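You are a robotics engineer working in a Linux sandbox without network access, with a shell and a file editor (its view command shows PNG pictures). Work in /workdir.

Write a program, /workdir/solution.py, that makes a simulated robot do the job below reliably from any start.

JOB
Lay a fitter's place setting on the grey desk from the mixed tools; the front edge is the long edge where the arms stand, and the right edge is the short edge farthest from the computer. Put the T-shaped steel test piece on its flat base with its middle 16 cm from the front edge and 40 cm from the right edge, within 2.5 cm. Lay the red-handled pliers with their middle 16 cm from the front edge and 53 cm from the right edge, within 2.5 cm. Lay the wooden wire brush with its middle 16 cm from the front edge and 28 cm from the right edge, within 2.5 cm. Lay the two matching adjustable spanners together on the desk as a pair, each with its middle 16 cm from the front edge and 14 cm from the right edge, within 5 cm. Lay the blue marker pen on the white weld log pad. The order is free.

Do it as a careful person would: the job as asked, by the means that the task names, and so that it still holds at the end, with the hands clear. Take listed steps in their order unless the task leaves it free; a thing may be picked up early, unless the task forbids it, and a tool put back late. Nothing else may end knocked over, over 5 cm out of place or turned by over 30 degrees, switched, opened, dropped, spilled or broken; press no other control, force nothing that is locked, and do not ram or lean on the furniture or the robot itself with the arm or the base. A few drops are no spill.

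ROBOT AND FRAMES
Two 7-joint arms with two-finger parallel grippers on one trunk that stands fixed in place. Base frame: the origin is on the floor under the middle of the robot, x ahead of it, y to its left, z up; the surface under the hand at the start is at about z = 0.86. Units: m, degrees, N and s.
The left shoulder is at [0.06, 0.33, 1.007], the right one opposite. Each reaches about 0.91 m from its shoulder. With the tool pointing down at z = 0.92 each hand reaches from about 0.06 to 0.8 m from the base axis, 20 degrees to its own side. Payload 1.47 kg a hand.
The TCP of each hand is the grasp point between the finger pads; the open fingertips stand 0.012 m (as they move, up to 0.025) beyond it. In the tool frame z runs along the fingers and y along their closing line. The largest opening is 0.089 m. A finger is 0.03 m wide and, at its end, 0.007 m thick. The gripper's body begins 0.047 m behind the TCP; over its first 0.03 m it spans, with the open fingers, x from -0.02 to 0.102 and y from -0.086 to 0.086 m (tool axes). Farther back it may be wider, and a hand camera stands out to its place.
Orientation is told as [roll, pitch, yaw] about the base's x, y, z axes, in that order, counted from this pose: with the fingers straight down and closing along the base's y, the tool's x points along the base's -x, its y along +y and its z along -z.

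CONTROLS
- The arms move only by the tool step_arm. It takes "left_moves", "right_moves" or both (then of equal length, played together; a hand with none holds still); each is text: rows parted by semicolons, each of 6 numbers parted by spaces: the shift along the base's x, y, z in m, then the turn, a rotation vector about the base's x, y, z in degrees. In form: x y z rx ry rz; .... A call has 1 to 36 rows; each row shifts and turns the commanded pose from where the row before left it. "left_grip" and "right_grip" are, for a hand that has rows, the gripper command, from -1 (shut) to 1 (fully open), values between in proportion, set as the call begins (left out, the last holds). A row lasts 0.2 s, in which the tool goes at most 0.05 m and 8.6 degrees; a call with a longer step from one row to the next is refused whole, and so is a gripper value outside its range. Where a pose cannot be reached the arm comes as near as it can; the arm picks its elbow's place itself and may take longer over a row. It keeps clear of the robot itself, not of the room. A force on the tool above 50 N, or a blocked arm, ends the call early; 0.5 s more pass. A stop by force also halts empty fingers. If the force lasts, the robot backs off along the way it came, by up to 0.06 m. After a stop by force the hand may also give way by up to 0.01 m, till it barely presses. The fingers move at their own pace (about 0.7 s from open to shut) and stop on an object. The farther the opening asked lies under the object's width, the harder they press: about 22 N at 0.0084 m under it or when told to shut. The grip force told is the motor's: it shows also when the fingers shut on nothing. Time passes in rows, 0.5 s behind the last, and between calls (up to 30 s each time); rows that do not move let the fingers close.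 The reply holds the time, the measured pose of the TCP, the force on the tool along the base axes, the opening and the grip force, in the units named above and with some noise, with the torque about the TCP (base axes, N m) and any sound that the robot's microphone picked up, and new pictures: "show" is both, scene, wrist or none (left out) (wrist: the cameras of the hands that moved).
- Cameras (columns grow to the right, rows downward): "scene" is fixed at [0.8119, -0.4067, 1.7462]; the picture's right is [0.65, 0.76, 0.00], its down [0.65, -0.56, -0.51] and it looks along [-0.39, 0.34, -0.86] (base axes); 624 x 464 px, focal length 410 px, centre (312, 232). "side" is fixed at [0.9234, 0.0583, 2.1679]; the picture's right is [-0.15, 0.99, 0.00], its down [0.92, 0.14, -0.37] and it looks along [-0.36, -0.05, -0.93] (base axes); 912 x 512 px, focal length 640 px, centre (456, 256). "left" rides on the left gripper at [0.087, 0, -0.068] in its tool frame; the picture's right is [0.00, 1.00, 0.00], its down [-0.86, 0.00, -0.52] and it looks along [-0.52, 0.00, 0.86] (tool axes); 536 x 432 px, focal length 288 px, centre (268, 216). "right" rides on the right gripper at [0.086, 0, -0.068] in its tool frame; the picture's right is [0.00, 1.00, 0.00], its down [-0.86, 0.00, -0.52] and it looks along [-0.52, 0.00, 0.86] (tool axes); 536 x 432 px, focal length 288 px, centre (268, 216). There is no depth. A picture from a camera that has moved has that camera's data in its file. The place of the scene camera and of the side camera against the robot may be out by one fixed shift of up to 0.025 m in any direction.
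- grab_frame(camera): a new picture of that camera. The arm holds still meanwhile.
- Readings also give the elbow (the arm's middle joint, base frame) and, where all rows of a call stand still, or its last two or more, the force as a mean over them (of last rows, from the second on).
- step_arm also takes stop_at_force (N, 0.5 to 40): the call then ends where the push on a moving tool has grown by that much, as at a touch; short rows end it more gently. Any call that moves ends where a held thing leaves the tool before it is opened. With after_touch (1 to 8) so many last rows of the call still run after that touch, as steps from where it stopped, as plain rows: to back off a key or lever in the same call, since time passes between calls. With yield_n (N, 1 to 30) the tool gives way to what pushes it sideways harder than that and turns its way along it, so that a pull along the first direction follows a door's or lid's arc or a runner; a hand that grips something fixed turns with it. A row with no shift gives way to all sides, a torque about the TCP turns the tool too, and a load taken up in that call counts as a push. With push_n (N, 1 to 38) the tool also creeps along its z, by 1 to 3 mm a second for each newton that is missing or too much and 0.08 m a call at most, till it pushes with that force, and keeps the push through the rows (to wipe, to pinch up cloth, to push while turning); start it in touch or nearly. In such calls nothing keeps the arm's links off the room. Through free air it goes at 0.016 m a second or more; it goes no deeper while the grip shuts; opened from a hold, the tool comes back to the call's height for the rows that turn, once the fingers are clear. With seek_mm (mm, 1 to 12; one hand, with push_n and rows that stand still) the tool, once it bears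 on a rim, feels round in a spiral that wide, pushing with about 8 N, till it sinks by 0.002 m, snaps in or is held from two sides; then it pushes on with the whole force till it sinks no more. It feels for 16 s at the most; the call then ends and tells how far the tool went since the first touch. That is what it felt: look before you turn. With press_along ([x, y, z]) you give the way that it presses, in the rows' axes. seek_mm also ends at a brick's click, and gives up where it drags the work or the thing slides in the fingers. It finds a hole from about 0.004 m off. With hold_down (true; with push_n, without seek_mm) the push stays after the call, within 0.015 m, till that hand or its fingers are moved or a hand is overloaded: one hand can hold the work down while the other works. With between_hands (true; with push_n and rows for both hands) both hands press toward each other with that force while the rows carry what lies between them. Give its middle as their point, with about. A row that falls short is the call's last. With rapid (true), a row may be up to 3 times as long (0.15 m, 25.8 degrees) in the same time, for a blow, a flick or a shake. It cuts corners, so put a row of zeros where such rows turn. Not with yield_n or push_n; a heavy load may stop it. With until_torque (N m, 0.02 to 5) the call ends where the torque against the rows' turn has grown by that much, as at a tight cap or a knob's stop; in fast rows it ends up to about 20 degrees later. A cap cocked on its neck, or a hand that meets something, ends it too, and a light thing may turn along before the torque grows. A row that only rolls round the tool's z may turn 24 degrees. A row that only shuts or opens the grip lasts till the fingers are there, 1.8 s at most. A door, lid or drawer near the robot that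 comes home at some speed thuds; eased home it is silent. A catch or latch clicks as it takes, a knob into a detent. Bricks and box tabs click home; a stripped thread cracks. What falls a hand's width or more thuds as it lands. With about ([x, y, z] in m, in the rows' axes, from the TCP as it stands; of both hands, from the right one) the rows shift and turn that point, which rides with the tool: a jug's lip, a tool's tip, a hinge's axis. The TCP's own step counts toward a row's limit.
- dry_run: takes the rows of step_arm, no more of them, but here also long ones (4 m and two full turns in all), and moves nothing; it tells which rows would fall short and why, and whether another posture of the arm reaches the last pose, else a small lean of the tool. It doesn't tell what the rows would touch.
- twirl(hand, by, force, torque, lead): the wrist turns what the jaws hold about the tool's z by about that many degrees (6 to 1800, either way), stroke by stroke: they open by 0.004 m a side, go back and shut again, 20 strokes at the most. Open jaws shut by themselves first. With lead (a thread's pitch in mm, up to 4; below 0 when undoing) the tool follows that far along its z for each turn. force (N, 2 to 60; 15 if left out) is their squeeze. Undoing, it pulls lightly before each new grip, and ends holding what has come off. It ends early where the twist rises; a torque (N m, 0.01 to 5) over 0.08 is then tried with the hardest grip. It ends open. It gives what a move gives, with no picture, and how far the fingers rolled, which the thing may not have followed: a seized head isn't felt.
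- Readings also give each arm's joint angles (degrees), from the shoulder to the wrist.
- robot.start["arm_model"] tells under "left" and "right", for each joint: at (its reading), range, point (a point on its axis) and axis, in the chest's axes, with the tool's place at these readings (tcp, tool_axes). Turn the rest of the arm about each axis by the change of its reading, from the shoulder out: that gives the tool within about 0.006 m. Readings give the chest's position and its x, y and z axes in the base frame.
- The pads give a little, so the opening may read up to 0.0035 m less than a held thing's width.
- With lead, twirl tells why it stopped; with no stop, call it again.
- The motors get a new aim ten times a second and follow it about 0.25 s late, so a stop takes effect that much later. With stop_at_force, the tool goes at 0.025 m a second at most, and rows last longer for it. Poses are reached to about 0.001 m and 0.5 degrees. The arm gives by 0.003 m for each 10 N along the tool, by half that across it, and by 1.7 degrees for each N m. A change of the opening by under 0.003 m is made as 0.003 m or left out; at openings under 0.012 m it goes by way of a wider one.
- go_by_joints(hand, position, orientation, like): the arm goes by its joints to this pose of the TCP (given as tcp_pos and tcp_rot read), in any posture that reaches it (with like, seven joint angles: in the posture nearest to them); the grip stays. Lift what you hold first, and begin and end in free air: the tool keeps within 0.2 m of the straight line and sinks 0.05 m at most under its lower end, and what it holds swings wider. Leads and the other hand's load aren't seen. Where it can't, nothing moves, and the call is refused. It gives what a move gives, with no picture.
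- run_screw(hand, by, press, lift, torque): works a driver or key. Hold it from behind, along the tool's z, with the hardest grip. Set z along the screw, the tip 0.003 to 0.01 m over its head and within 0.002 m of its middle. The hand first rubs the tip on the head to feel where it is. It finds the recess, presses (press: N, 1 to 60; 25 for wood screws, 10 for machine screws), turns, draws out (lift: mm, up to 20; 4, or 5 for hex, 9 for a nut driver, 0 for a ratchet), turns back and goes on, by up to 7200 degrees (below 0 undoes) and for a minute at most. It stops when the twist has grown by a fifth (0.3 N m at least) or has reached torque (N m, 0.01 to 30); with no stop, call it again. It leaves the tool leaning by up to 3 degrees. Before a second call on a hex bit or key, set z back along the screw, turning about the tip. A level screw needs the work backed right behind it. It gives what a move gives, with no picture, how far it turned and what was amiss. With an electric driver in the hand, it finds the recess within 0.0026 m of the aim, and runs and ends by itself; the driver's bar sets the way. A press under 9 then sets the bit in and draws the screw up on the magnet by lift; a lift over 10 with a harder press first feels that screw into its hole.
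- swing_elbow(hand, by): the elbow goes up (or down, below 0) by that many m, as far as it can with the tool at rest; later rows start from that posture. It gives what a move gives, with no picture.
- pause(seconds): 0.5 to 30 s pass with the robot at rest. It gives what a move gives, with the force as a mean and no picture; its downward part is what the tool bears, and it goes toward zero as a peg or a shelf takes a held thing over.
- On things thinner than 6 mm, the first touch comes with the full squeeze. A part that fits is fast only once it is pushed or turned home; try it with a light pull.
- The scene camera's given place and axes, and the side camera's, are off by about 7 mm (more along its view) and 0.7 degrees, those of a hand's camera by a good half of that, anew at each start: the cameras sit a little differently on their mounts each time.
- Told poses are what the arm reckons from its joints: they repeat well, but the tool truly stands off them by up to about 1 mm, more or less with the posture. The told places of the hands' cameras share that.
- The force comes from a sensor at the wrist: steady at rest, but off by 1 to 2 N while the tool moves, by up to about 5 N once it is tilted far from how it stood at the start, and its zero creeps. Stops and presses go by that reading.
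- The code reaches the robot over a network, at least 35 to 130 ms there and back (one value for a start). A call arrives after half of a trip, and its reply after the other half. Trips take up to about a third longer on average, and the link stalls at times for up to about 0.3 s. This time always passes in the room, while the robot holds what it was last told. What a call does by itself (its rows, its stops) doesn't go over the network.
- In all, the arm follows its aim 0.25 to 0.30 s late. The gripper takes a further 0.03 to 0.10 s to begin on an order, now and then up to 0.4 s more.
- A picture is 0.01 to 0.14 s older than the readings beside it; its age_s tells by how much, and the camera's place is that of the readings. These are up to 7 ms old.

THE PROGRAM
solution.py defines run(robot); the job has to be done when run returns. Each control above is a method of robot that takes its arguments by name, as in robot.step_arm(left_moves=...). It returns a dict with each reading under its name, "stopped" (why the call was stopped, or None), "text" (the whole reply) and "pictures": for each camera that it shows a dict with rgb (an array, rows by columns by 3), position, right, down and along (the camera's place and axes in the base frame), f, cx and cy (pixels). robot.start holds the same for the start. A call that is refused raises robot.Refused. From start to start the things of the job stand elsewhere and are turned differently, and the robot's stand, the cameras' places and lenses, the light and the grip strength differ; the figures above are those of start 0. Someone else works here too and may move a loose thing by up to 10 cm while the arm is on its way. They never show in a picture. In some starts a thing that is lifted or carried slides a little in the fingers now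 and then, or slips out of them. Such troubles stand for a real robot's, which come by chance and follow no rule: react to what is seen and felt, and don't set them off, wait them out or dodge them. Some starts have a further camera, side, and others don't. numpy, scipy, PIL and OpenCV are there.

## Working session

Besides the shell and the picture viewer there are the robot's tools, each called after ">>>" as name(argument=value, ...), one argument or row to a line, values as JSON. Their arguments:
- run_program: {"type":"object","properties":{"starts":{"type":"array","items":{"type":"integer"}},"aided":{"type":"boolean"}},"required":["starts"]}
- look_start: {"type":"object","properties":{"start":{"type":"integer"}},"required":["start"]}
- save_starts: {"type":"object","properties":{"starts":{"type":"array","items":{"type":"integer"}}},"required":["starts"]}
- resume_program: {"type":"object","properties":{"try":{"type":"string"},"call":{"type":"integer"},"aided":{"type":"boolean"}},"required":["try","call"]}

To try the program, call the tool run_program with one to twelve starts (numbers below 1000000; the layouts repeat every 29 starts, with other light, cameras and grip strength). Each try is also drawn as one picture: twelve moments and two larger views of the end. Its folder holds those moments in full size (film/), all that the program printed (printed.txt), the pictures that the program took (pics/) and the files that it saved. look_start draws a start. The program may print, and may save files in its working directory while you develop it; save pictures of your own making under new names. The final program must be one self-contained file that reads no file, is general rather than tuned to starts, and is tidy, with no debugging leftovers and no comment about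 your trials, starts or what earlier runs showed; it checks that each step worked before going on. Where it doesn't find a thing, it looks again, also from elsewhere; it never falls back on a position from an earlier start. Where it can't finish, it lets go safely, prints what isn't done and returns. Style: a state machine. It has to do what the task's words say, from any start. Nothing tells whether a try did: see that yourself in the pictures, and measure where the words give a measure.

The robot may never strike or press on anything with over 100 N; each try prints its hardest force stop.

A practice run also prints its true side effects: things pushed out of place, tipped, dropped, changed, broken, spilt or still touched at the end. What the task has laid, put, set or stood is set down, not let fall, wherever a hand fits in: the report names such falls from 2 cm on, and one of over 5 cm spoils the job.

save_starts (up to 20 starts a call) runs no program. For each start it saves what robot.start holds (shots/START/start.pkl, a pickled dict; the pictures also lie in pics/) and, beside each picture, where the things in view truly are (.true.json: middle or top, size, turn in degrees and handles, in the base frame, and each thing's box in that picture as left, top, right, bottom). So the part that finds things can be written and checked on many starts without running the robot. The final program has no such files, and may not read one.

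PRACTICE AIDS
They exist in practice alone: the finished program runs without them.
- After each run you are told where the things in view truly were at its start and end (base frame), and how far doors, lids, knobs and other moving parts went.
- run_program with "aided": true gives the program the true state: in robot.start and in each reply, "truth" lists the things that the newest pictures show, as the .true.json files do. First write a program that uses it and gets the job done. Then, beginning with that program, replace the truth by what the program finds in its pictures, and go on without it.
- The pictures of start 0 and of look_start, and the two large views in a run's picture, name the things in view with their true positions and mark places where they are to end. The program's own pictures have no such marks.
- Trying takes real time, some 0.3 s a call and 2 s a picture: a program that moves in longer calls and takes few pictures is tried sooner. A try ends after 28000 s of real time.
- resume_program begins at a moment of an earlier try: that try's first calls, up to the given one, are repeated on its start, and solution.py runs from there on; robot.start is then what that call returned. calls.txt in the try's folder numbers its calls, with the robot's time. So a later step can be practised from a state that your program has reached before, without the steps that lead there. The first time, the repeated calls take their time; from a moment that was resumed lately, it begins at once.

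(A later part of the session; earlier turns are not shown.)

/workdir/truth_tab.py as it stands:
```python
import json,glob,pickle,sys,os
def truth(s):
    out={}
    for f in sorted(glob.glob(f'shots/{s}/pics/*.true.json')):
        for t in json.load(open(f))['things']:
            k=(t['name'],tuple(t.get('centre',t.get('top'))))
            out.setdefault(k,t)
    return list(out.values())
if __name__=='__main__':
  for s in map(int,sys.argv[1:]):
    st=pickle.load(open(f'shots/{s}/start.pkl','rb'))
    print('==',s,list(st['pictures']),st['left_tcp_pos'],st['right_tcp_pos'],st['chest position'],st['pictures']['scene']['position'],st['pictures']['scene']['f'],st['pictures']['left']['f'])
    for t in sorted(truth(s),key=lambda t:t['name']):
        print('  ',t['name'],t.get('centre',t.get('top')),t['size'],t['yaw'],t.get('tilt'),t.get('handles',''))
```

```bash
cd /workdir; python3 - <<'E'
from truth_tab import truth
import pickle
import numpy as np
for s in range(40):
    st=pickle.load(open(f'shots/{s}/start.pkl','rb'))
    T=sorted(truth(s),key=lambda t:t['name'])
    o=[]
    for t in T:
        c=t.get('centre',t.get('top'))
        o.append(f"{t['name'][:3]}({c[0]:.2f},{c[1]:.2f},{t['yaw']:.0f})")
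    print(s,len(st['pictures']),' '.join(o))
E
cat > sheet.py <<'E'
import sys,pickle,numpy as np
from PIL import Image,ImageDraw
cam=sys.argv[1]; out=sys.argv[2]; ss=list(map(int,sys.argv[3:]))
ims=[]
for s in ss:
    st=pickle.load(open(f'shots/{s}/start.pkl','rb'))
    if cam not in st['pictures']: continue
    im=Image.fromarray(st['pictures'][cam]['rgb']); ImageDraw.Draw(im).text((3,3),str(s),fill=(255,255,0)); ims.append(im)
w=max(i.width for i in ims);h=max(i.height for i in ims)
n=3 if w<700 else 2
S=Image.new('RGB',(w*n,h*((len(ims)+n-1)//n)))
for k,i in enumerate(ims): S.paste(i,(k%n*w,k//n*h))
S.save(out)
E
mkdir -p v; python3 sheet.py scene v/a.png 0 1 2 3 4 5 6 7 8
```

```text
0 4 adj(0.61,-0.22,0) adj(0.61,-0.01,0) gre(0.54,-0.15,0) mar(0.46,0.32,162) pli(0.37,0.17,0) spa(0.64,-0.12,0) ste(0.32,0.08,90) wel(0.59,0.17,-7) wir(0.68,-0.30,0)
1 4 adj(0.80,-0.24,-169) adj(0.75,0.01,-170) gre(0.54,-0.15,0) mar(0.25,0.29,-111) pli(0.60,0.13,0) ste(0.51,-0.03,90) wel(0.70,0.28,8) wir(0.70,-0.36,0)
2 4 adj(0.77,-0.24,90) adj(0.74,-0.01,8) gre(0.54,-0.10,0) mar(0.39,0.34,-102) pli(0.52,0.09,0) spa(0.68,-0.09,0) ste(0.51,-0.01,90) wel(0.58,0.34,-99) wir(0.58,-0.27,0)
3 4 adj(0.76,-0.22,0) adj(0.74,-0.01,12) gre(0.59,-0.15,0) mar(0.47,0.26,21) pli(0.52,0.06,0) ste(0.73,0.12,90) wel(0.71,0.28,8) wir(0.66,-0.28,0)
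4 4 adj(0.83,-0.21,151) adj(0.80,0.08,-167) gre(0.64,-0.10,0) mar(0.52,0.37,84) pli(0.49,0.23,0) ste(0.57,-0.07,90) wel(0.74,0.30,-6) wir(0.84,-0.34,0)
5 4 adj(0.72,-0.19,-7) adj(0.67,-0.01,-15) gre(0.54,-0.10,0) mar(0.27,0.38,163) pli(0.39,0.30,0) spa(0.68,-0.12,0) ste(0.48,0.12,90) wel(0.71,0.33,-46) wir(0.76,-0.29,0)
6 4 adj(0.74,-0.32,162) adj(0.78,-0.02,-146) gre(0.54,-0.15,0) mar(0.33,0.25,80) pli(0.30,0.07,0) spa(0.68,-0.16,0) ste(0.43,-0.03,90) wel(0.61,0.27,166) wir(0.57,-0.41,0)
7 4 adj(0.72,-0.29,12) adj(0.80,-0.05,179) gre(0.59,-0.15,0) mar(0.51,0.30,104) pli(0.37,0.26,0) ste(0.65,0.07,90) wel(0.76,0.28,90) wir(0.77,-0.39,0)
8 4 adj(0.72,-0.28,-22) adj(0.81,-0.04,173) gre(0.59,-0.20,0) mar(0.50,0.28,162) pli(0.54,0.14,0) ste(0.46,0.04,90) wel(0.78,0.22,-30) wir(0.65,-0.38,0)
9 4 adj(0.82,-0.31,101) adj(0.76,-0.07,-11) gre(0.54,-0.20,0) mar(0.30,0.27,-163) pli(0.51,0.30,0) spa(0.76,-0.17,0) ste(0.45,0.02,90) wel(0.75,0.23,-105) wir(0.56,-0.34,0)
10 4 adj(0.64,-0.14,0) adj(0.64,0.04,-164) gre(0.54,-0.10,0) mar(0.25,0.36,36) pli(0.33,0.19,0) spa(0.64,-0.07,0) ste(0.34,0.10,90) wel(0.78,0.37,180) wir(0.55,-0.26,0)
11 4 adj(0.79,-0.27,179) adj(0.70,-0.09,0) gre(0.59,-0.20,0) mar(0.44,0.27,-143) pli(0.49,0.00,0) ste(0.67,0.04,90) wel(0.68,0.24,139) wir(0.56,-0.44,0)
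12 4 adj(0.74,-0.27,-18) adj(0.72,-0.02,78) gre(0.59,-0.15,0) mar(0.36,0.30,-69) pli(0.34,0.15,0) ste(0.60,0.06,90) wel(0.73,0.26,78) wir(0.70,-0.39,0)
13 4 adj(0.62,-0.27,0) adj(0.73,-0.06,179) gre(0.54,-0.20,0) hex(0.78,0.06,0) mar(0.31,0.23,179) pli(0.34,0.11,0) spa(0.65,-0.17,0) ste(0.34,0.01,90) wel(0.65,0.21,42) wir(0.68,-0.41,0)
14 4 adj(0.74,-0.17,151) adj(0.61,0.04,0) gre(0.54,-0.10,0) mar(0.39,0.35,-134) pli(0.28,0.17,0) spa(0.65,-0.07,0) ste(0.45,0.01,90) wel(0.59,0.27,118) wir(0.66,-0.36,0)
15 4 adj(0.72,-0.22,-30) adj(0.72,0.01,-37) gre(0.59,-0.10,0) mar(0.28,0.35,74) pli(0.41,0.32,0) spa(0.73,-0.11,0) ste(0.48,0.07,90) wel(0.68,0.27,75) wir(0.69,-0.32,0)
16 4 adj(0.71,-0.23,176) adj(0.70,-0.06,0) gre(0.59,-0.15,0) mar(0.47,0.27,-73) pli(0.41,0.17,0) ste(0.48,0.04,90) wel(0.76,0.28,-129) wir(0.59,-0.30,0)
17 4 adj(0.71,-0.29,13) adj(0.74,-0.07,-162) gre(0.59,-0.15,0) mar(0.36,0.31,133) pli(0.38,0.19,0) ste(0.57,0.08,90) wel(0.82,0.27,-137) wir(0.54,-0.40,0)
18 4 adj(0.76,-0.16,-14) adj(0.78,0.01,-179) gre(0.59,-0.10,0) mar(0.39,0.30,-178) pli(0.33,0.09,0) ste(0.54,0.12,90) wel(0.68,0.32,-93) wir(0.76,-0.34,0)
19 4 adj(0.72,-0.21,-179) adj(0.71,-0.01,-8) gre(0.54,-0.15,0) mar(0.31,0.34,-33) pli(0.41,0.16,0) spa(0.65,-0.12,0) ste(0.46,-0.08,90) wel(0.73,0.28,-2) wir(0.57,-0.28,0)
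20 4 adj(0.83,-0.13,27) adj(0.81,0.05,-5) gre(0.59,-0.05,0) mar(0.51,0.34,-158) pli(0.47,0.24,0) ste(0.63,0.07,90) wel(0.82,0.37,-2) wir(0.79,-0.27,0)
21 4 adj(0.80,-0.28,161) adj(0.78,-0.07,17) gre(0.54,-0.20,0) mar(0.35,0.27,152) pli(0.41,0.17,0) ste(0.45,-0.02,90) wel(0.65,0.23,8) wir(0.52,-0.35,0)
22 4 adj(0.74,-0.17,0) adj(0.79,0.01,-9) gre(0.54,-0.10,0) mar(0.51,0.38,72) pli(0.33,0.26,0) ste(0.53,0.07,90) wel(0.75,0.33,-124) wir(0.65,-0.27,0)
23 4 adj(0.83,-0.28,-166) adj(0.81,0.02,-168) gre(0.59,-0.15,0) mar(0.37,0.28,88) pli(0.39,0.17,0) ste(0.45,0.05,90) wel(0.61,0.26,177) wir(0.59,-0.41,0)
24 4 adj(0.71,-0.25,-57) adj(0.71,0.02,84) gre(0.59,-0.15,0) mar(0.29,0.33,-35) pli(0.37,0.22,0) ste(0.53,0.03,90) wel(0.67,0.28,-164) wir(0.76,-0.42,0)
25 4 adj(0.76,-0.42,48) adj(0.76,-0.10,-152) gre(0.54,-0.20,0) hex(0.78,0.06,0) mar(0.28,0.28,129) pli(0.39,0.17,0) spa(0.68,-0.20,0) ste(0.38,0.01,90) wel(0.62,0.22,-170) wir(0.46,-0.43,0)
26 4 adj(0.71,-0.17,0) adj(0.80,0.06,151) gre(0.64,-0.10,0) mar(0.40,0.30,-122) pli(0.48,0.20,0) spa(0.74,-0.07,0) ste(0.57,-0.03,90) wel(0.63,0.35,-179) wir(0.62,-0.25,0)
27 4 adj(0.72,-0.22,-13) adj(0.76,-0.04,174) gre(0.59,-0.15,0) mar(0.41,0.33,-119) pli(0.49,0.20,0) ste(0.49,-0.02,90) wel(0.79,0.29,-156) wir(0.74,-0.37,0)
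28 4 adj(0.67,-0.22,-8) adj(0.68,0.06,103) gre(0.54,-0.10,0) mar(0.25,0.28,19) pli(0.30,0.40,0) spa(0.68,-0.10,0) ste(0.49,0.09,90) wel(0.70,0.31,169) wir(0.65,-0.30,0)
29 4 adj(0.61,-0.22,0) adj(0.61,-0.01,0) gre(0.54,-0.15,0) mar(0.46,0.32,162) pli(0.37,0.17,0) spa(0.64,-0.12,0) ste(0.32,0.08,90) wel(0.59,0.17,-7) wir(0.68,-0.30,0)
30 4 adj(0.80,-0.24,-169) adj(0.75,0.01,-170) gre(0.54,-0.15,0) mar(0.25,0.29,-111) pli(0.60,0.13,0) ste(0.51,-0.03,90) wel(0.70,0.28,8) wir(0.70,-0.36,0)
31 4 adj(0.77,-0.24,90) adj(0.74,-0.01,8) gre(0.54,-0.10,0) mar(0.39,0.34,-102) pli(0.52,0.09,0) spa(0.68,-0.09,0) ste(0.51,-0.01,90) wel(0.58,0.34,-99) wir(0.58,-0.27,0)
32 4 adj(0.76,-0.22,0) adj(0.74,-0.01,12) gre(0.59,-0.15,0) mar(0.47,0.26,21) pli(0.52,0.06,0) ste(0.73,0.12,90) wel(0.71,0.28,8) wir(0.66,-0.28,0)
33 4 adj(0.83,-0.21,151) adj(0.80,0.08,-167) gre(0.64,-0.10,0) mar(0.52,0.37,84) pli(0.49,0.23,0) ste(0.57,-0.07,90) wel(0.74,0.30,-6) wir(0.84,-0.34,0)
34 4 adj(0.72,-0.19,-7) adj(0.67,-0.01,-15) gre(0.54,-0.10,0) mar(0.27,0.38,163) pli(0.39,0.30,0) ste(0.48,0.12,90) wel(0.71,0.33,-46) wir(0.76,-0.29,0)
35 4 adj(0.74,-0.32,162) adj(0.78,-0.02,-146) gre(0.54,-0.15,0) mar(0.33,0.25,80) pli(0.30,0.07,0) spa(0.68,-0.16,0) ste(0.43,-0.03,90) wel(0.61,0.27,166) wir(0.57,-0.41,0)
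36 4 adj(0.72,-0.29,12) adj(0.80,-0.05,179) gre(0.59,-0.15,0) mar(0.51,0.30,104) pli(0.37,0.26,0) spa(0.71,-0.12,0) ste(0.65,0.07,90) wel(0.76,0.28,90) wir(0.77,-0.39,0)
37 4 adj(0.72,-0.28,-22) adj(0.81,-0.04,173) gre(0.59,-0.20,0) mar(0.50,0.28,162) pli(0.54,0.14,0) ste(0.46,0.04,90) wel(0.78,0.22,-30) wir(0.65,-0.38,0)
38 4 adj(0.82,-0.31,101) adj(0.76,-0.07,-11) gre(0.54,-0.20,0) mar(0.30,0.27,-163) pli(0.51,0.30,0) ste(0.45,0.02,90) wel(0.75,0.23,-105) wir(0.56,-0.34,0)
39 4 adj(0.64,-0.14,0) adj(0.64,0.04,-164) gre(0.54,-0.10,0) mar(0.25,0.36,36) pli(0.33,0.19,0) spa(0.64,-0.07,0) ste(0.34,0.10,90) wel(0.78,0.37,180) wir(0.55,-0.26,0)
```

View /workdir/v/a.png

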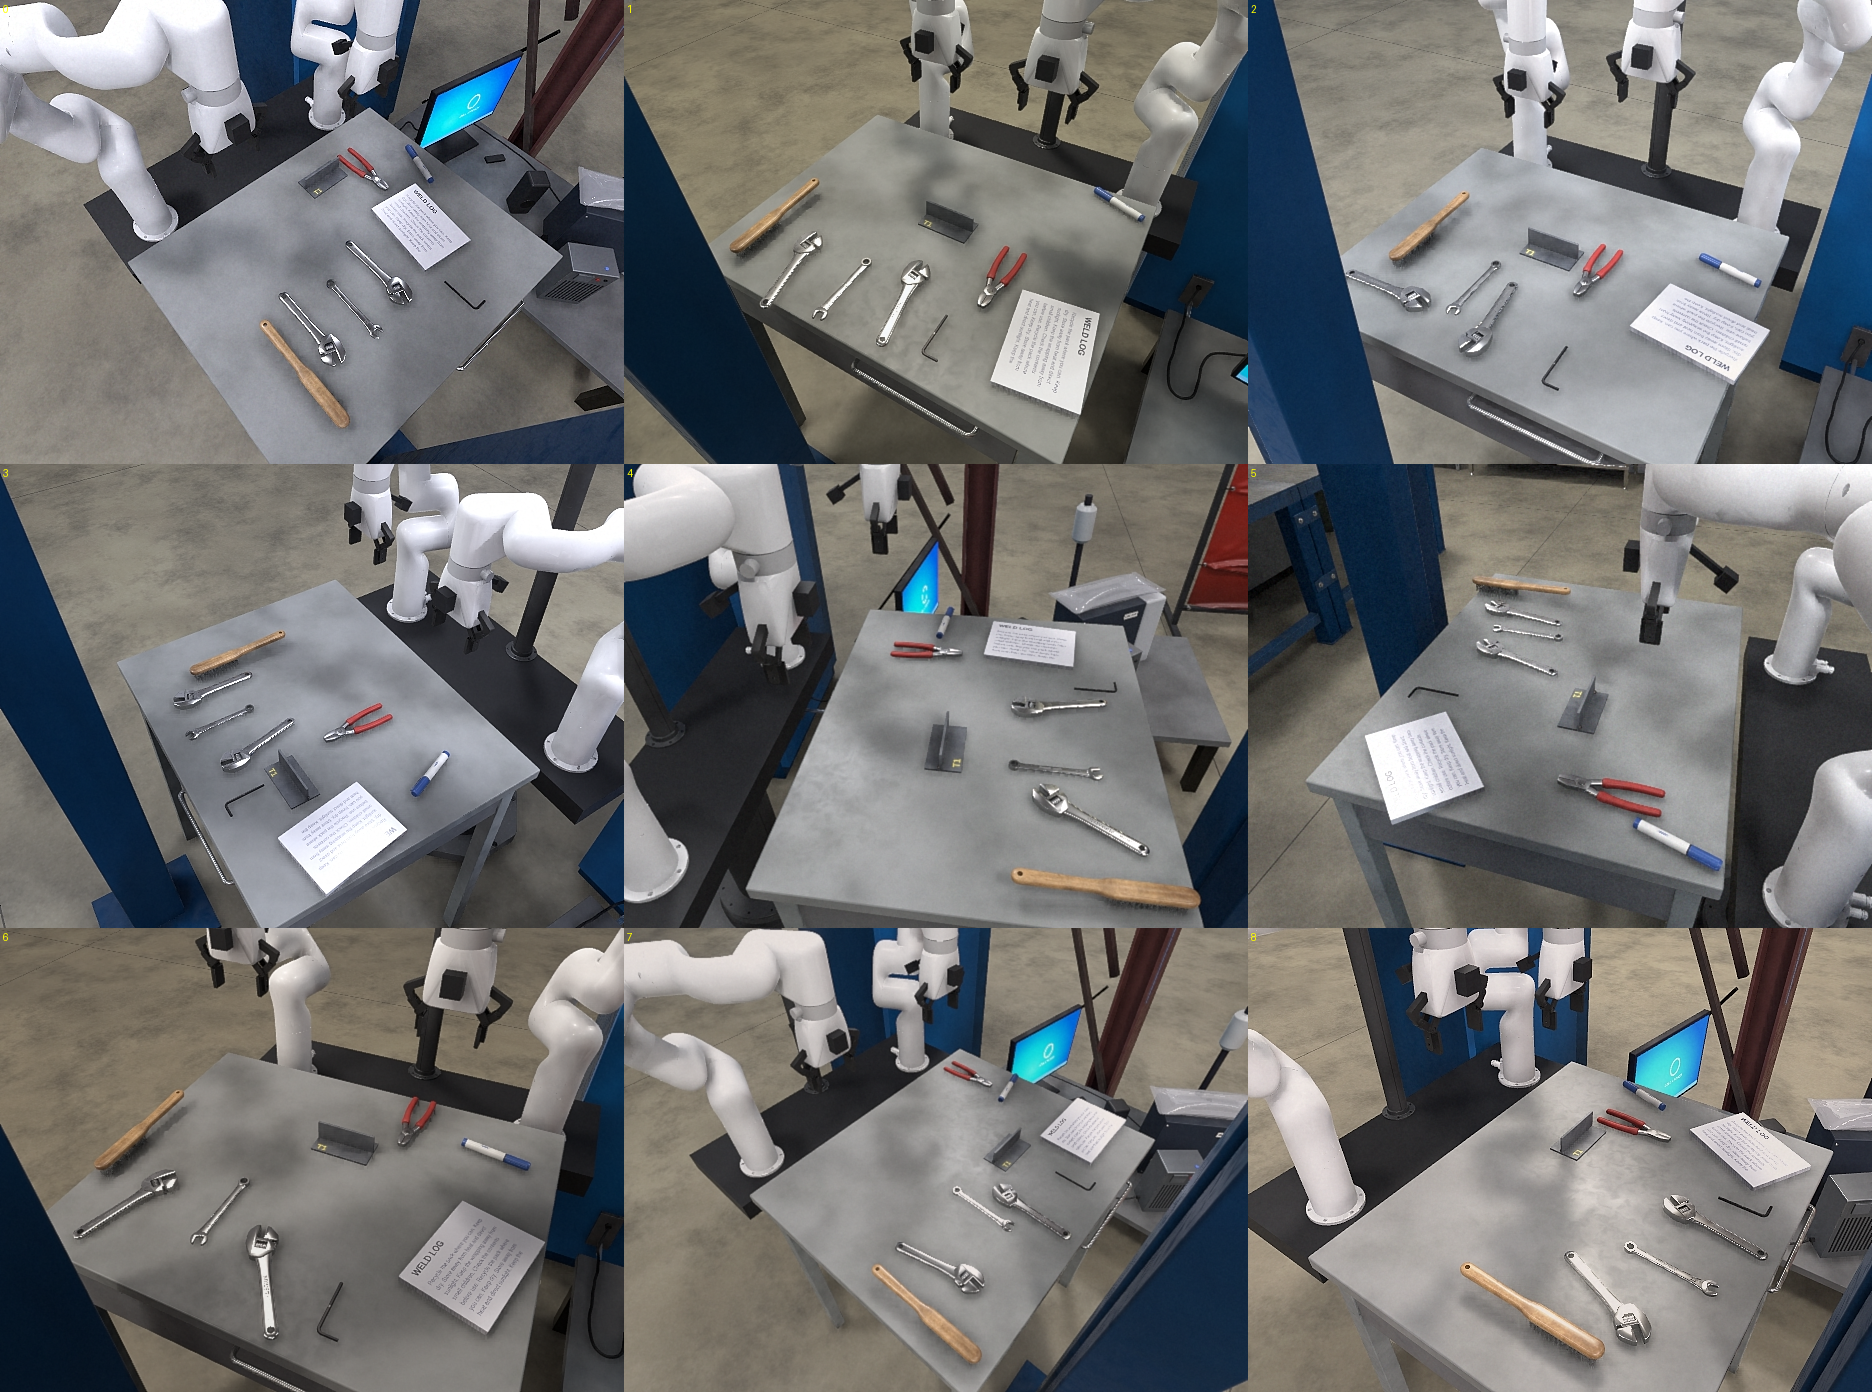

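```bash
cd /workdir; python3 sheet.py side v/a.png 1 2 3 4 5 6; python3 sheet.py right v/b.png 1 2 3 4 5 6 7 8 9;  python3 sheet.py left v/c.png 1 2 3 4 5 6 7 8 9
```

```text
(no output)
```

View /workdir/v/a.png

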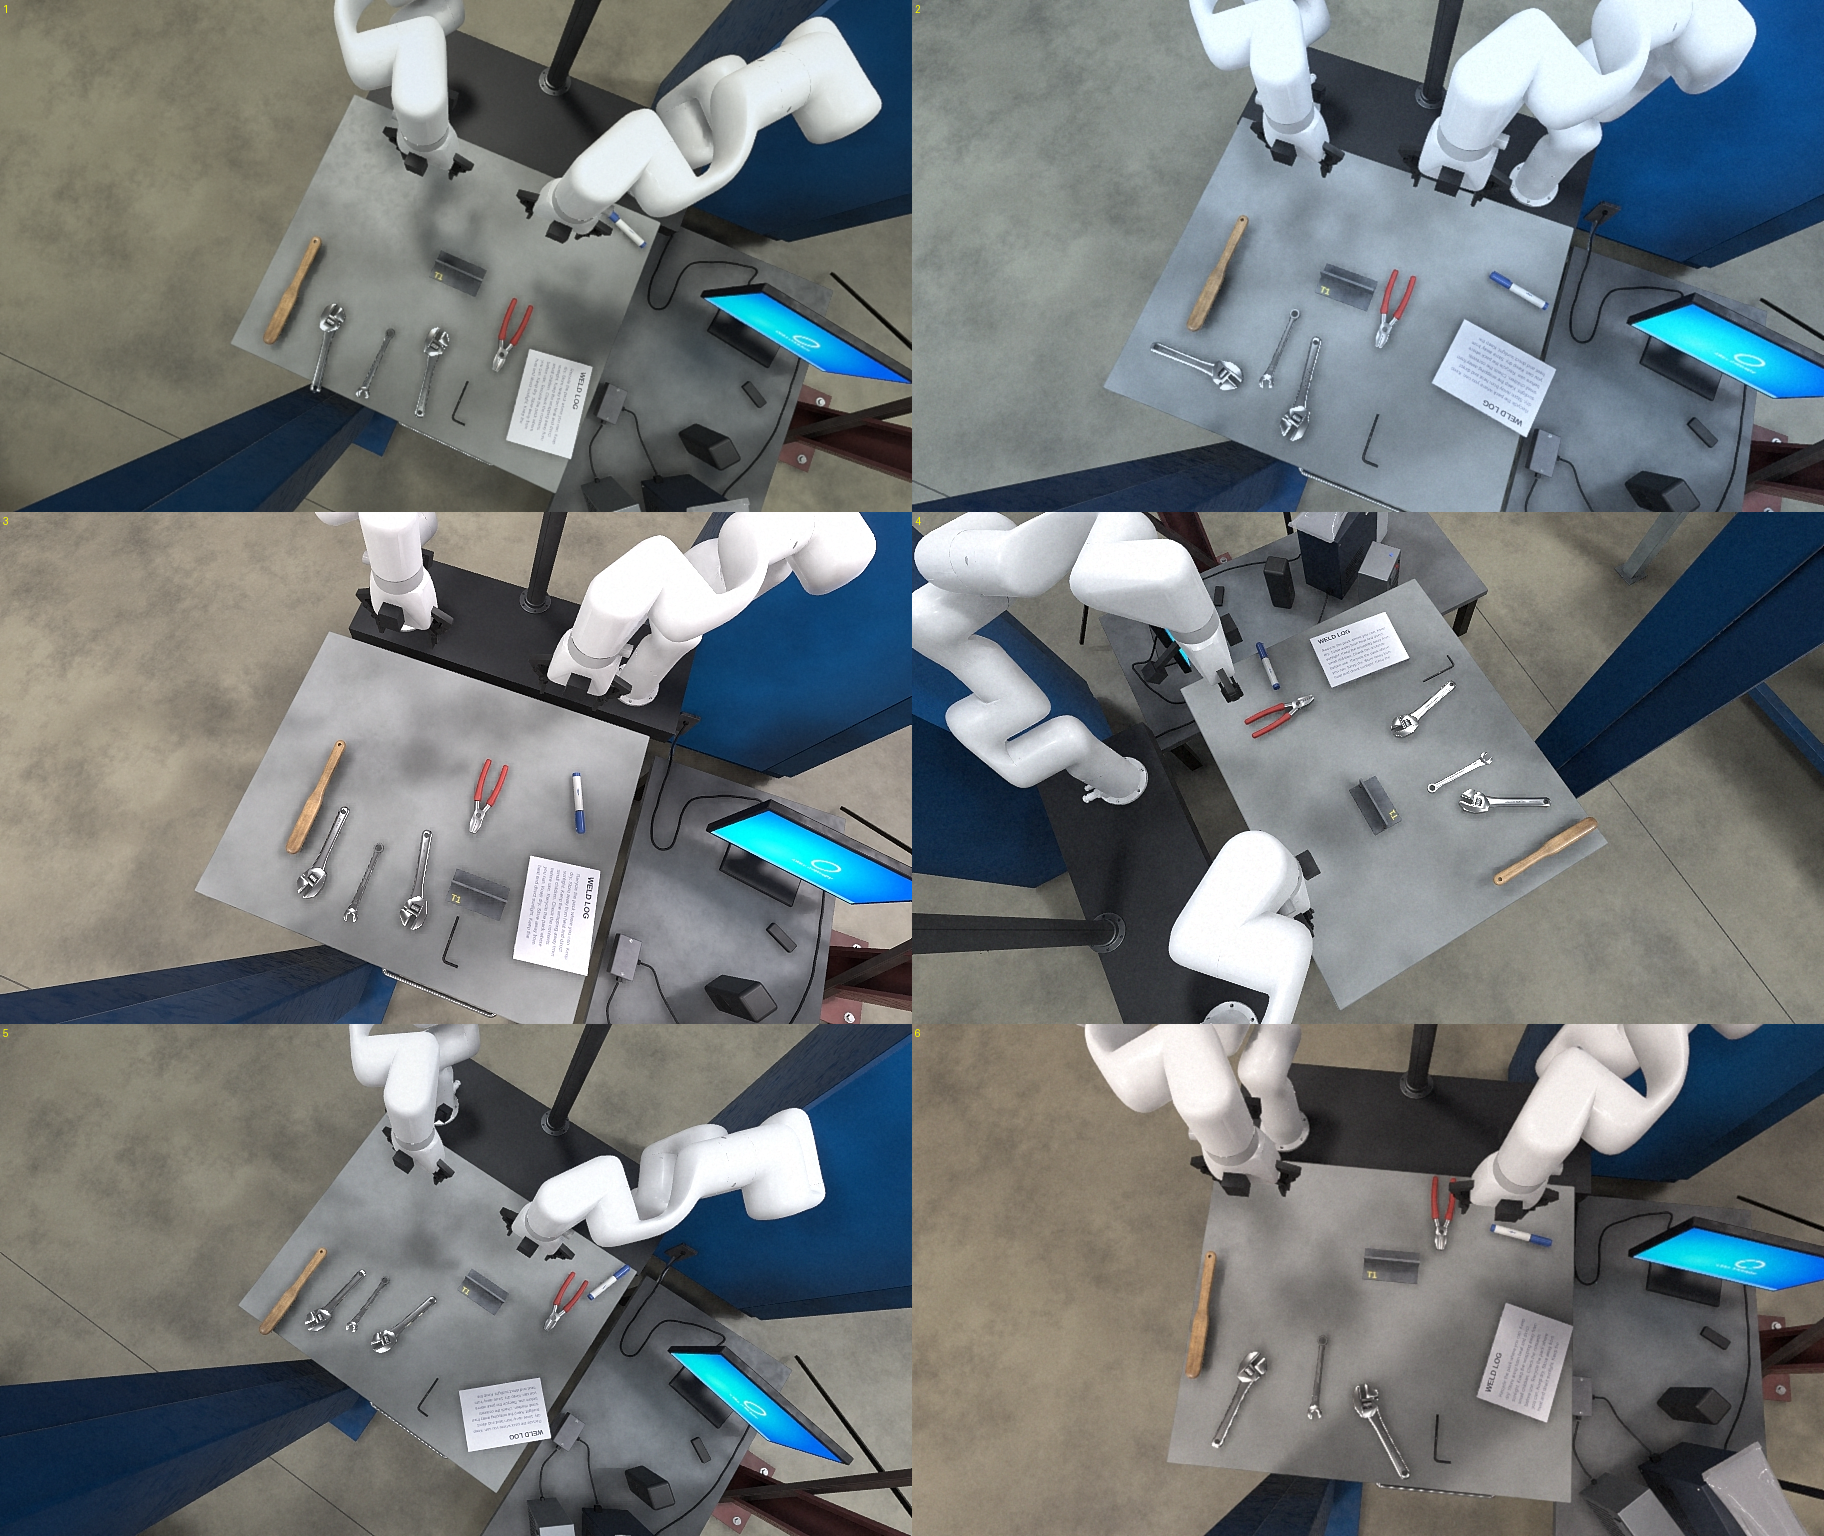

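View /workdir/v/b.png

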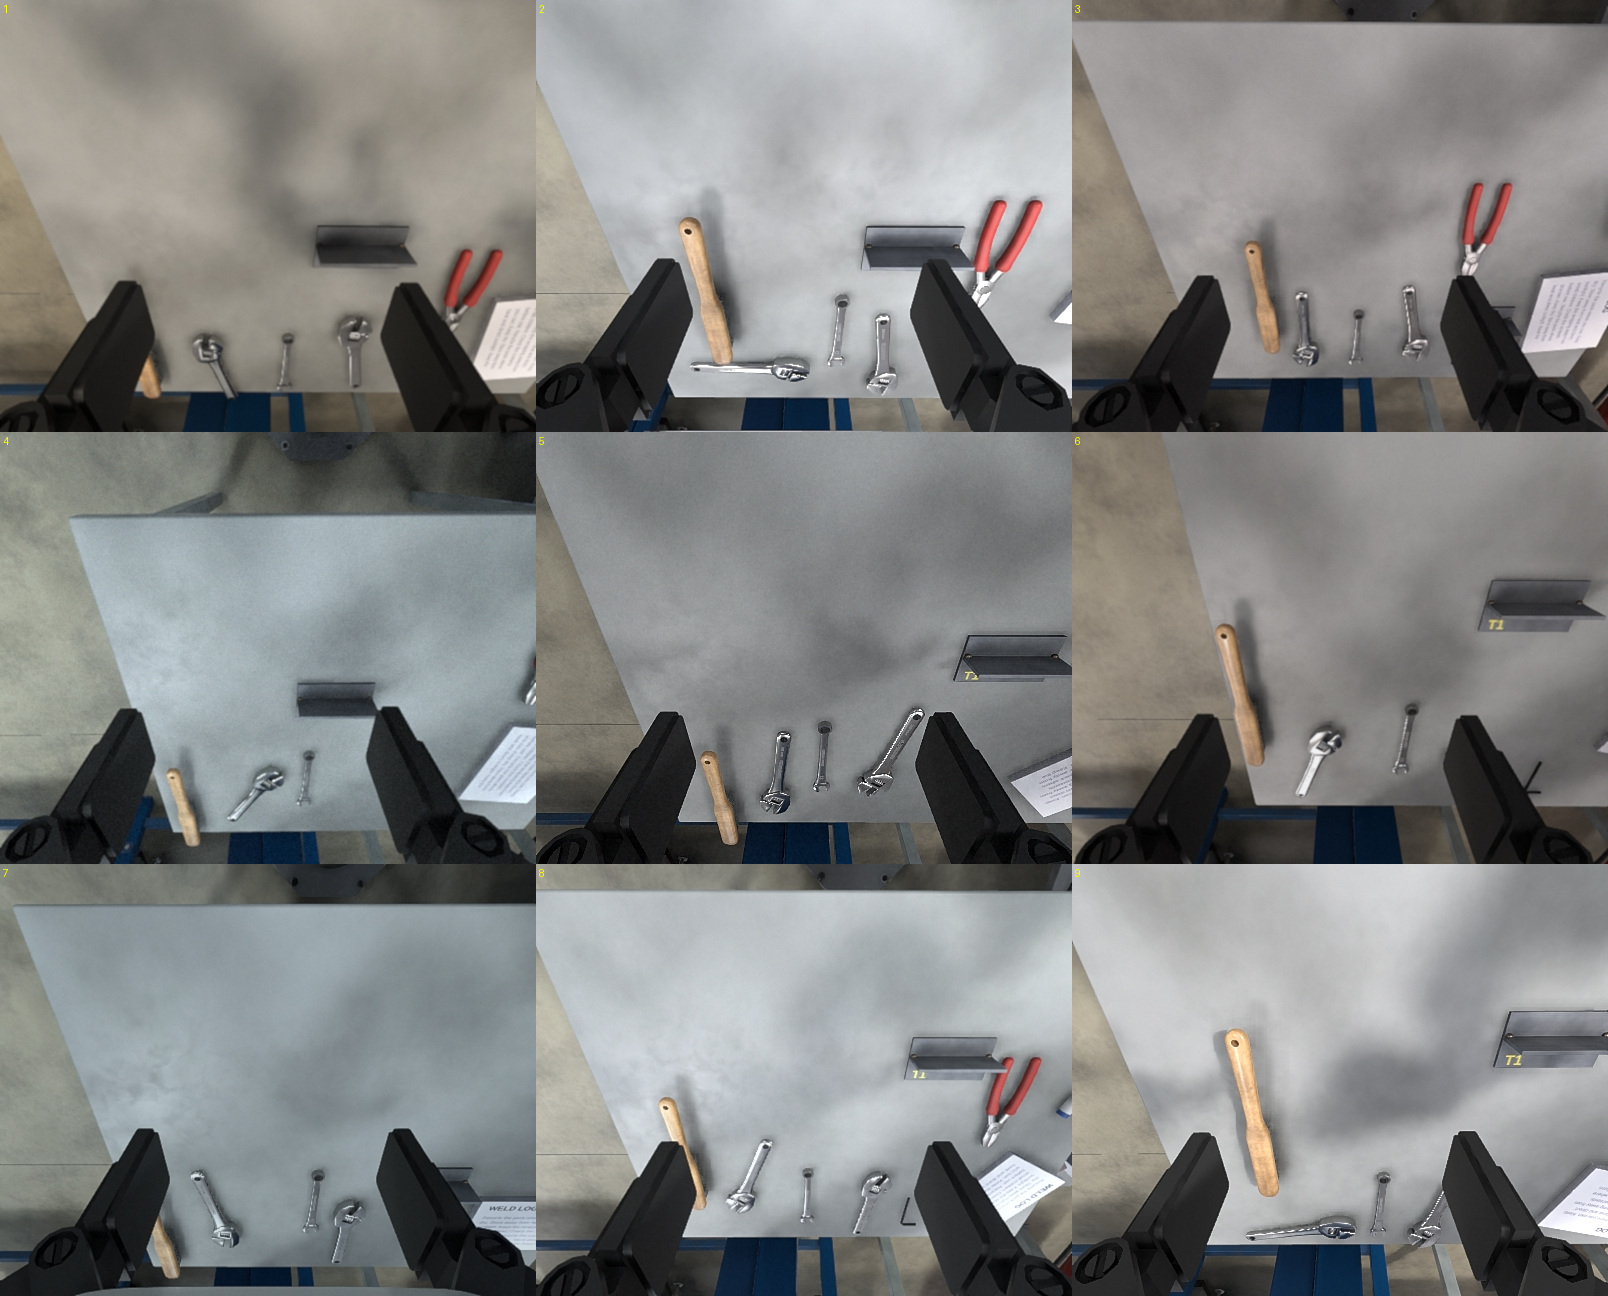

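View /workdir/v/c.png

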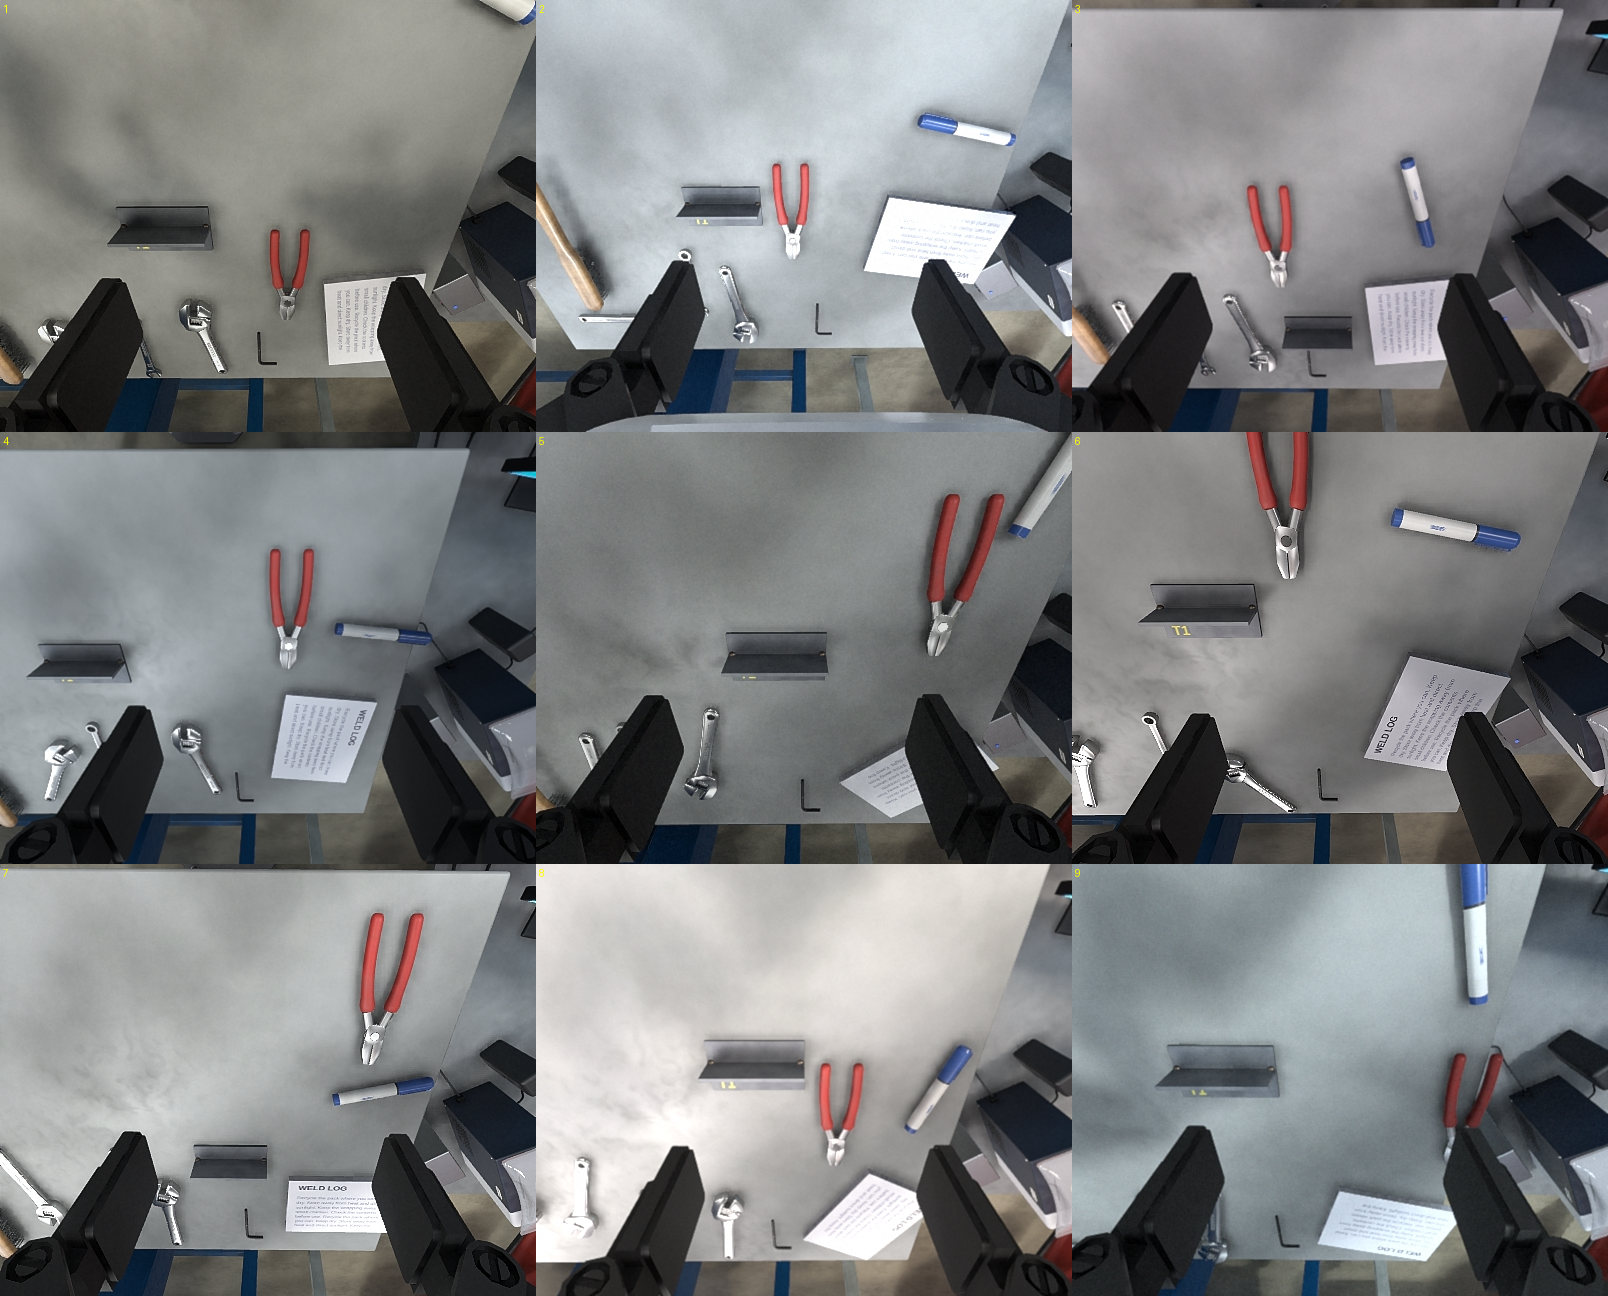

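```bash
cd /workdir; cat > solution.py <<'E'
import numpy as np, pickle
from scipy.spatial.transform import Rotation as Rot, Slerp
R0=np.diag([-1.,1,-1])
def pose(r,h):
    return np.array(r[h+'_tcp_pos']), Rot.from_euler('xyz',r[h+'_tcp_rot'],degrees=True).as_matrix()
def rows(p0,A,p1,B,step=0.045,turn=8):
    rv=Rot.from_matrix(B@A.T).as_rotvec(degrees=True)
    n=int(max(1,np.ceil(np.linalg.norm(p1-p0)/step),np.ceil(np.linalg.norm(rv)/turn)))
    return ';'.join([' '.join('%.5f'%v for v in np.r_[(p1-p0)/n,rv/n])]*n)
def run(robot):
    S={'r':robot.start}
    def go(h,p,rpy,show=None,**k):
        p0,A=pose(S['r'],h)
        B=Rot.from_euler('xyz',rpy,degrees=True).as_matrix()
        a={h+'_moves':rows(p0,A,np.array(p,float),B)}
        if show: a['show']=show
        r=robot.step_arm(**a,**k); S['r']=r
        print(h,p,rpy,'->',r['clock'],r[h+'_tcp_pos'],r[h+'_tcp_rot'],r[h+'_joint angles'],r[h+'_elbow'],r[h+'_force'],r[h+'_grip_width'],r['stopped'])
        return r
    r=robot.dry_run(right_moves='0.3 0 -0.25 0 0 0; 0.2 0 0 0 0 0')
    print(r)
    r=robot.dry_run(right_moves='0 0 0 0 0 90; 0 0 0 0 0 -180;0 0 0 0 0 -90')
    print(r)
    r=go('right',[0.38,-0.25,1.0],[0,0,0],show='both')
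    print(r['text']); print([k for k in r])
    for g in [1,0.5,0,-0.25,-0.5,-0.75,-1]:
        go('right',[0.38,-0.25,0.90],[0,0,0],right_grip=g)
        r=go('right',[0.38,-0.25,0.86],[0,0,0],stop_at_force=3)
        if g==1: print(r['text'])
        r=robot.pause(seconds=0.5); S['r']=r
        print('  pause',r['right_tcp_pos'],r['right_force'],r['right_grip_width'])
        go('right',[0.38,-0.25,0.90],[0,0,0])
    go('right',[0.45,-0.25,1.15],[0,0,0],right_grip=1,show='wrist')
    go('right',[0.45,-0.25,1.15],[0,0,-90],show='wrist')
    go('right',[0.45,-0.25,1.15],[0,0,-179],show='both')
    go('right',[0.6,-0.2,1.1],[0,20,-179],show='both')
    go('right',[0.75,-0.2,1.0],[0,30,-179],show='both')
    r=robot.grab_frame(camera='side'); print([k for k in r]); print(r['text'])
    go('right',[0.45,-0.25,1.15],[0,0,-179])
    go('left',[0.45,0.25,1.15],[0,0,90],show='wrist')
    go('left',[0.45,0.25,1.15],[0,0,179],show='both')
    go('left',[0.6,0.25,1.1],[0,20,179],show='both')
E
```

```text
(no output)
```

>>> run_program(
  starts=[0],
  aided=true,
)

```text
start 0: the program ran to its end; ended at 59 s after 41 calls; force stops 0; side effects: none; picture: runs/003_start0/film.png
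truly, at the start (base frame, m): steel test piece middle [0.319, 0.077, 0.882], turned 90.0 degrees; grey desk top top [0.54, -0.15, 0.86], turned 0.0 degrees; pliers middle [0.373, 0.174, 0.868], turned 0.0 degrees; wire brush middle [0.676, -0.296, 0.88], turned 0.0 degrees; adjustable spanner middle [0.61, -0.22, 0.868], turned 0.0 degrees; adjustable spanner middle [0.61, -0.01, 0.868], turned 0.0 degrees; marker pen middle [0.455, 0.316, 0.869], turned 162.0 degrees; weld log pad middle [0.59, 0.165, 0.866], turned -7.0 degrees; spanner middle [0.64, -0.115, 0.864], turned 0.0 degrees
truly, at the end (base frame, m): steel test piece middle [0.319, 0.077, 0.882], turned 90.0 degrees; grey desk top top [0.54, -0.15, 0.86], turned 0.0 degrees; pliers middle [0.373, 0.174, 0.868], turned 0.0 degrees; wire brush middle [0.676, -0.296, 0.88], turned 0.0 degrees; adjustable spanner middle [0.61, -0.22, 0.868], turned 0.0 degrees; adjustable spanner middle [0.61, -0.01, 0.868], turned 0.0 degrees; marker pen middle [0.455, 0.316, 0.869], turned 162.0 degrees; weld log pad middle [0.59, 0.165, 0.866], turned -7.0 degrees; hex key middle [0.78, 0.11, 0.862], turned 0.0 degrees; spanner middle [0.64, -0.115, 0.864], turned 0.0 degrees
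truly, parts that move: desk drawer slides from 0 (shut) to 85 (open) mm: 0 at the start, 0 to 0 on the way, 0 at the end
 -0.25, 0.9] [0, 0, 0] -> 33.4 [0.3798, -0.2499, 0.8999] [0.0, 0.0, 0.1] [62.5, -32.3, -46.5, 149.4, -27.5, 57.3, -143.6] [0.0351, -0.4591, 1.2739] [0.3, 0.1, 0.0] 0.0 None
right [0.38, -0.25, 0.86] [0, 0, 0] -> 35.0 [0.3797, -0.2499, 0.8839] [-0.1, 0.0, 0.1] [62.8, -30.3, -48.1, 150.9, -27.8, 53.9, -143.9] [0.0411, -0.452, 1.2781] [0.1, 0.2, 0.7] 0.0 stopped in row 1 (right hand): the force on the tool changed by as much as was asked; the commanded pose now lies on the row's line, as far along as the tool got
  pause [0.3797, -0.2499, 0.8839] [0.3, 0.2, 0.5] 0.0
right [0.38, -0.25, 0.9] [0, 0, 0] -> 37.0 [0.3798, -0.25, 0.9001] [-0.1, 0.1, -0.4] [62.2, -32.0, -46.2, 149.3, -27.2, 57.3, -143.4] [0.035, -0.458, 1.275] [-0.2, 0.0, 0.3] 0.0 None
right [0.45, -0.25, 1.15] [0, 0, 0] -> 38.9 [0.4499, -0.25, 1.1499] [-0.1, -0.2, 0.1] [69.3, -21.2, -44.4, 100.6, -14.9, 94.5, -154.5] [0.0691, -0.4089, 1.2941] [0.2, -0.1, 0.2] 0.0889 None
right [0.45, -0.25, 1.15] [0, 0, -90] -> 42.0 [0.4502, -0.2506, 1.1499] [0.1, 0.1, -90.1] [53.4, -16.9, -33.8, 100.8, -9.3, 93.2, -69.6] [0.058, -0.3821, 1.2998] [-0.1, -0.1, 0.1] 0.0889 None
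right [0.45, -0.25, 1.15] [0, 0, -179] -> 45.1 [0.4503, -0.2489, 1.1496] [-0.1, 0.1, -179.0] [38.5, -14.6, -22.1, 100.8, -5.4, 92.6, 15.8] [0.0509, -0.3621, 1.303] [0.2, 0.1, 0.2] 0.0889 None
right [0.6, -0.2, 1.1] [0, 20, -179] -> 46.6 [0.5996, -0.2003, 1.0999] [-0.1, 19.6, -178.9] [37.1, -0.2, -21.9, 101.7, -5.5, 59.6, 16.1] [0.11, -0.317, 1.3001] [0.1, 0.0, 0.5] 0.0889 None
right [0.75, -0.2, 1.0] [0, 30, -179] -> 48.5 [0.7505, -0.2, 0.9993] [0.3, 30.2, -178.8] [31.8, 27.0, -24.4, 89.9, 8.2, 35.7, 6.2] [0.221, -0.2557, 1.2461] [0.2, 0.0, 0.5] 0.0889 None
['stopped', 'text', 'taken', 'truth', 'pictures']
taken
right [0.45, -0.25, 1.15] [0, 0, -179] -> 51.1 [0.4493, -0.2496, 1.1506] [0.0, 0.5, -179.2] [37.3, -15.1, -20.9, 101.2, -5.4, 92.4, 15.9] [0.0479, -0.3619, 1.303] [0.2, 0.1, 0.2] 0.0889 None
left [0.45, 0.25, 1.15] [0, 0, 90] -> 54.2 [0.449, 0.2499, 1.15] [0.1, 0.1, 89.9] [41.1, -15.0, -24.2, 100.8, -6.0, 93.0, -72.7] [0.0521, 0.3661, 1.3022] [0.1, 0.2, 0.1] 0.0889 None
left [0.45, 0.25, 1.15] [0, 0, 179] -> 57.2 [0.4506, 0.2492, 1.1498] [0.1, -0.1, 179.2] [28.7, -13.7, -14.2, 100.6, -3.2, 92.7, 13.9] [0.0488, 0.3511, 1.304] [0.1, 0.1, 0.1] 0.0889 None
left [0.6, 0.25, 1.1] [0, 20, 179] -> 58.7 [0.6003, 0.251, 1.1005] [-0.5, 19.7, 178.5] [26.0, -2.3, -16.2, 104.0, -4.6, 58.8, 10.0] [0.1007, 0.3259, 1.302] [1.1, -0.4, -0.2] 0.0889 None
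```

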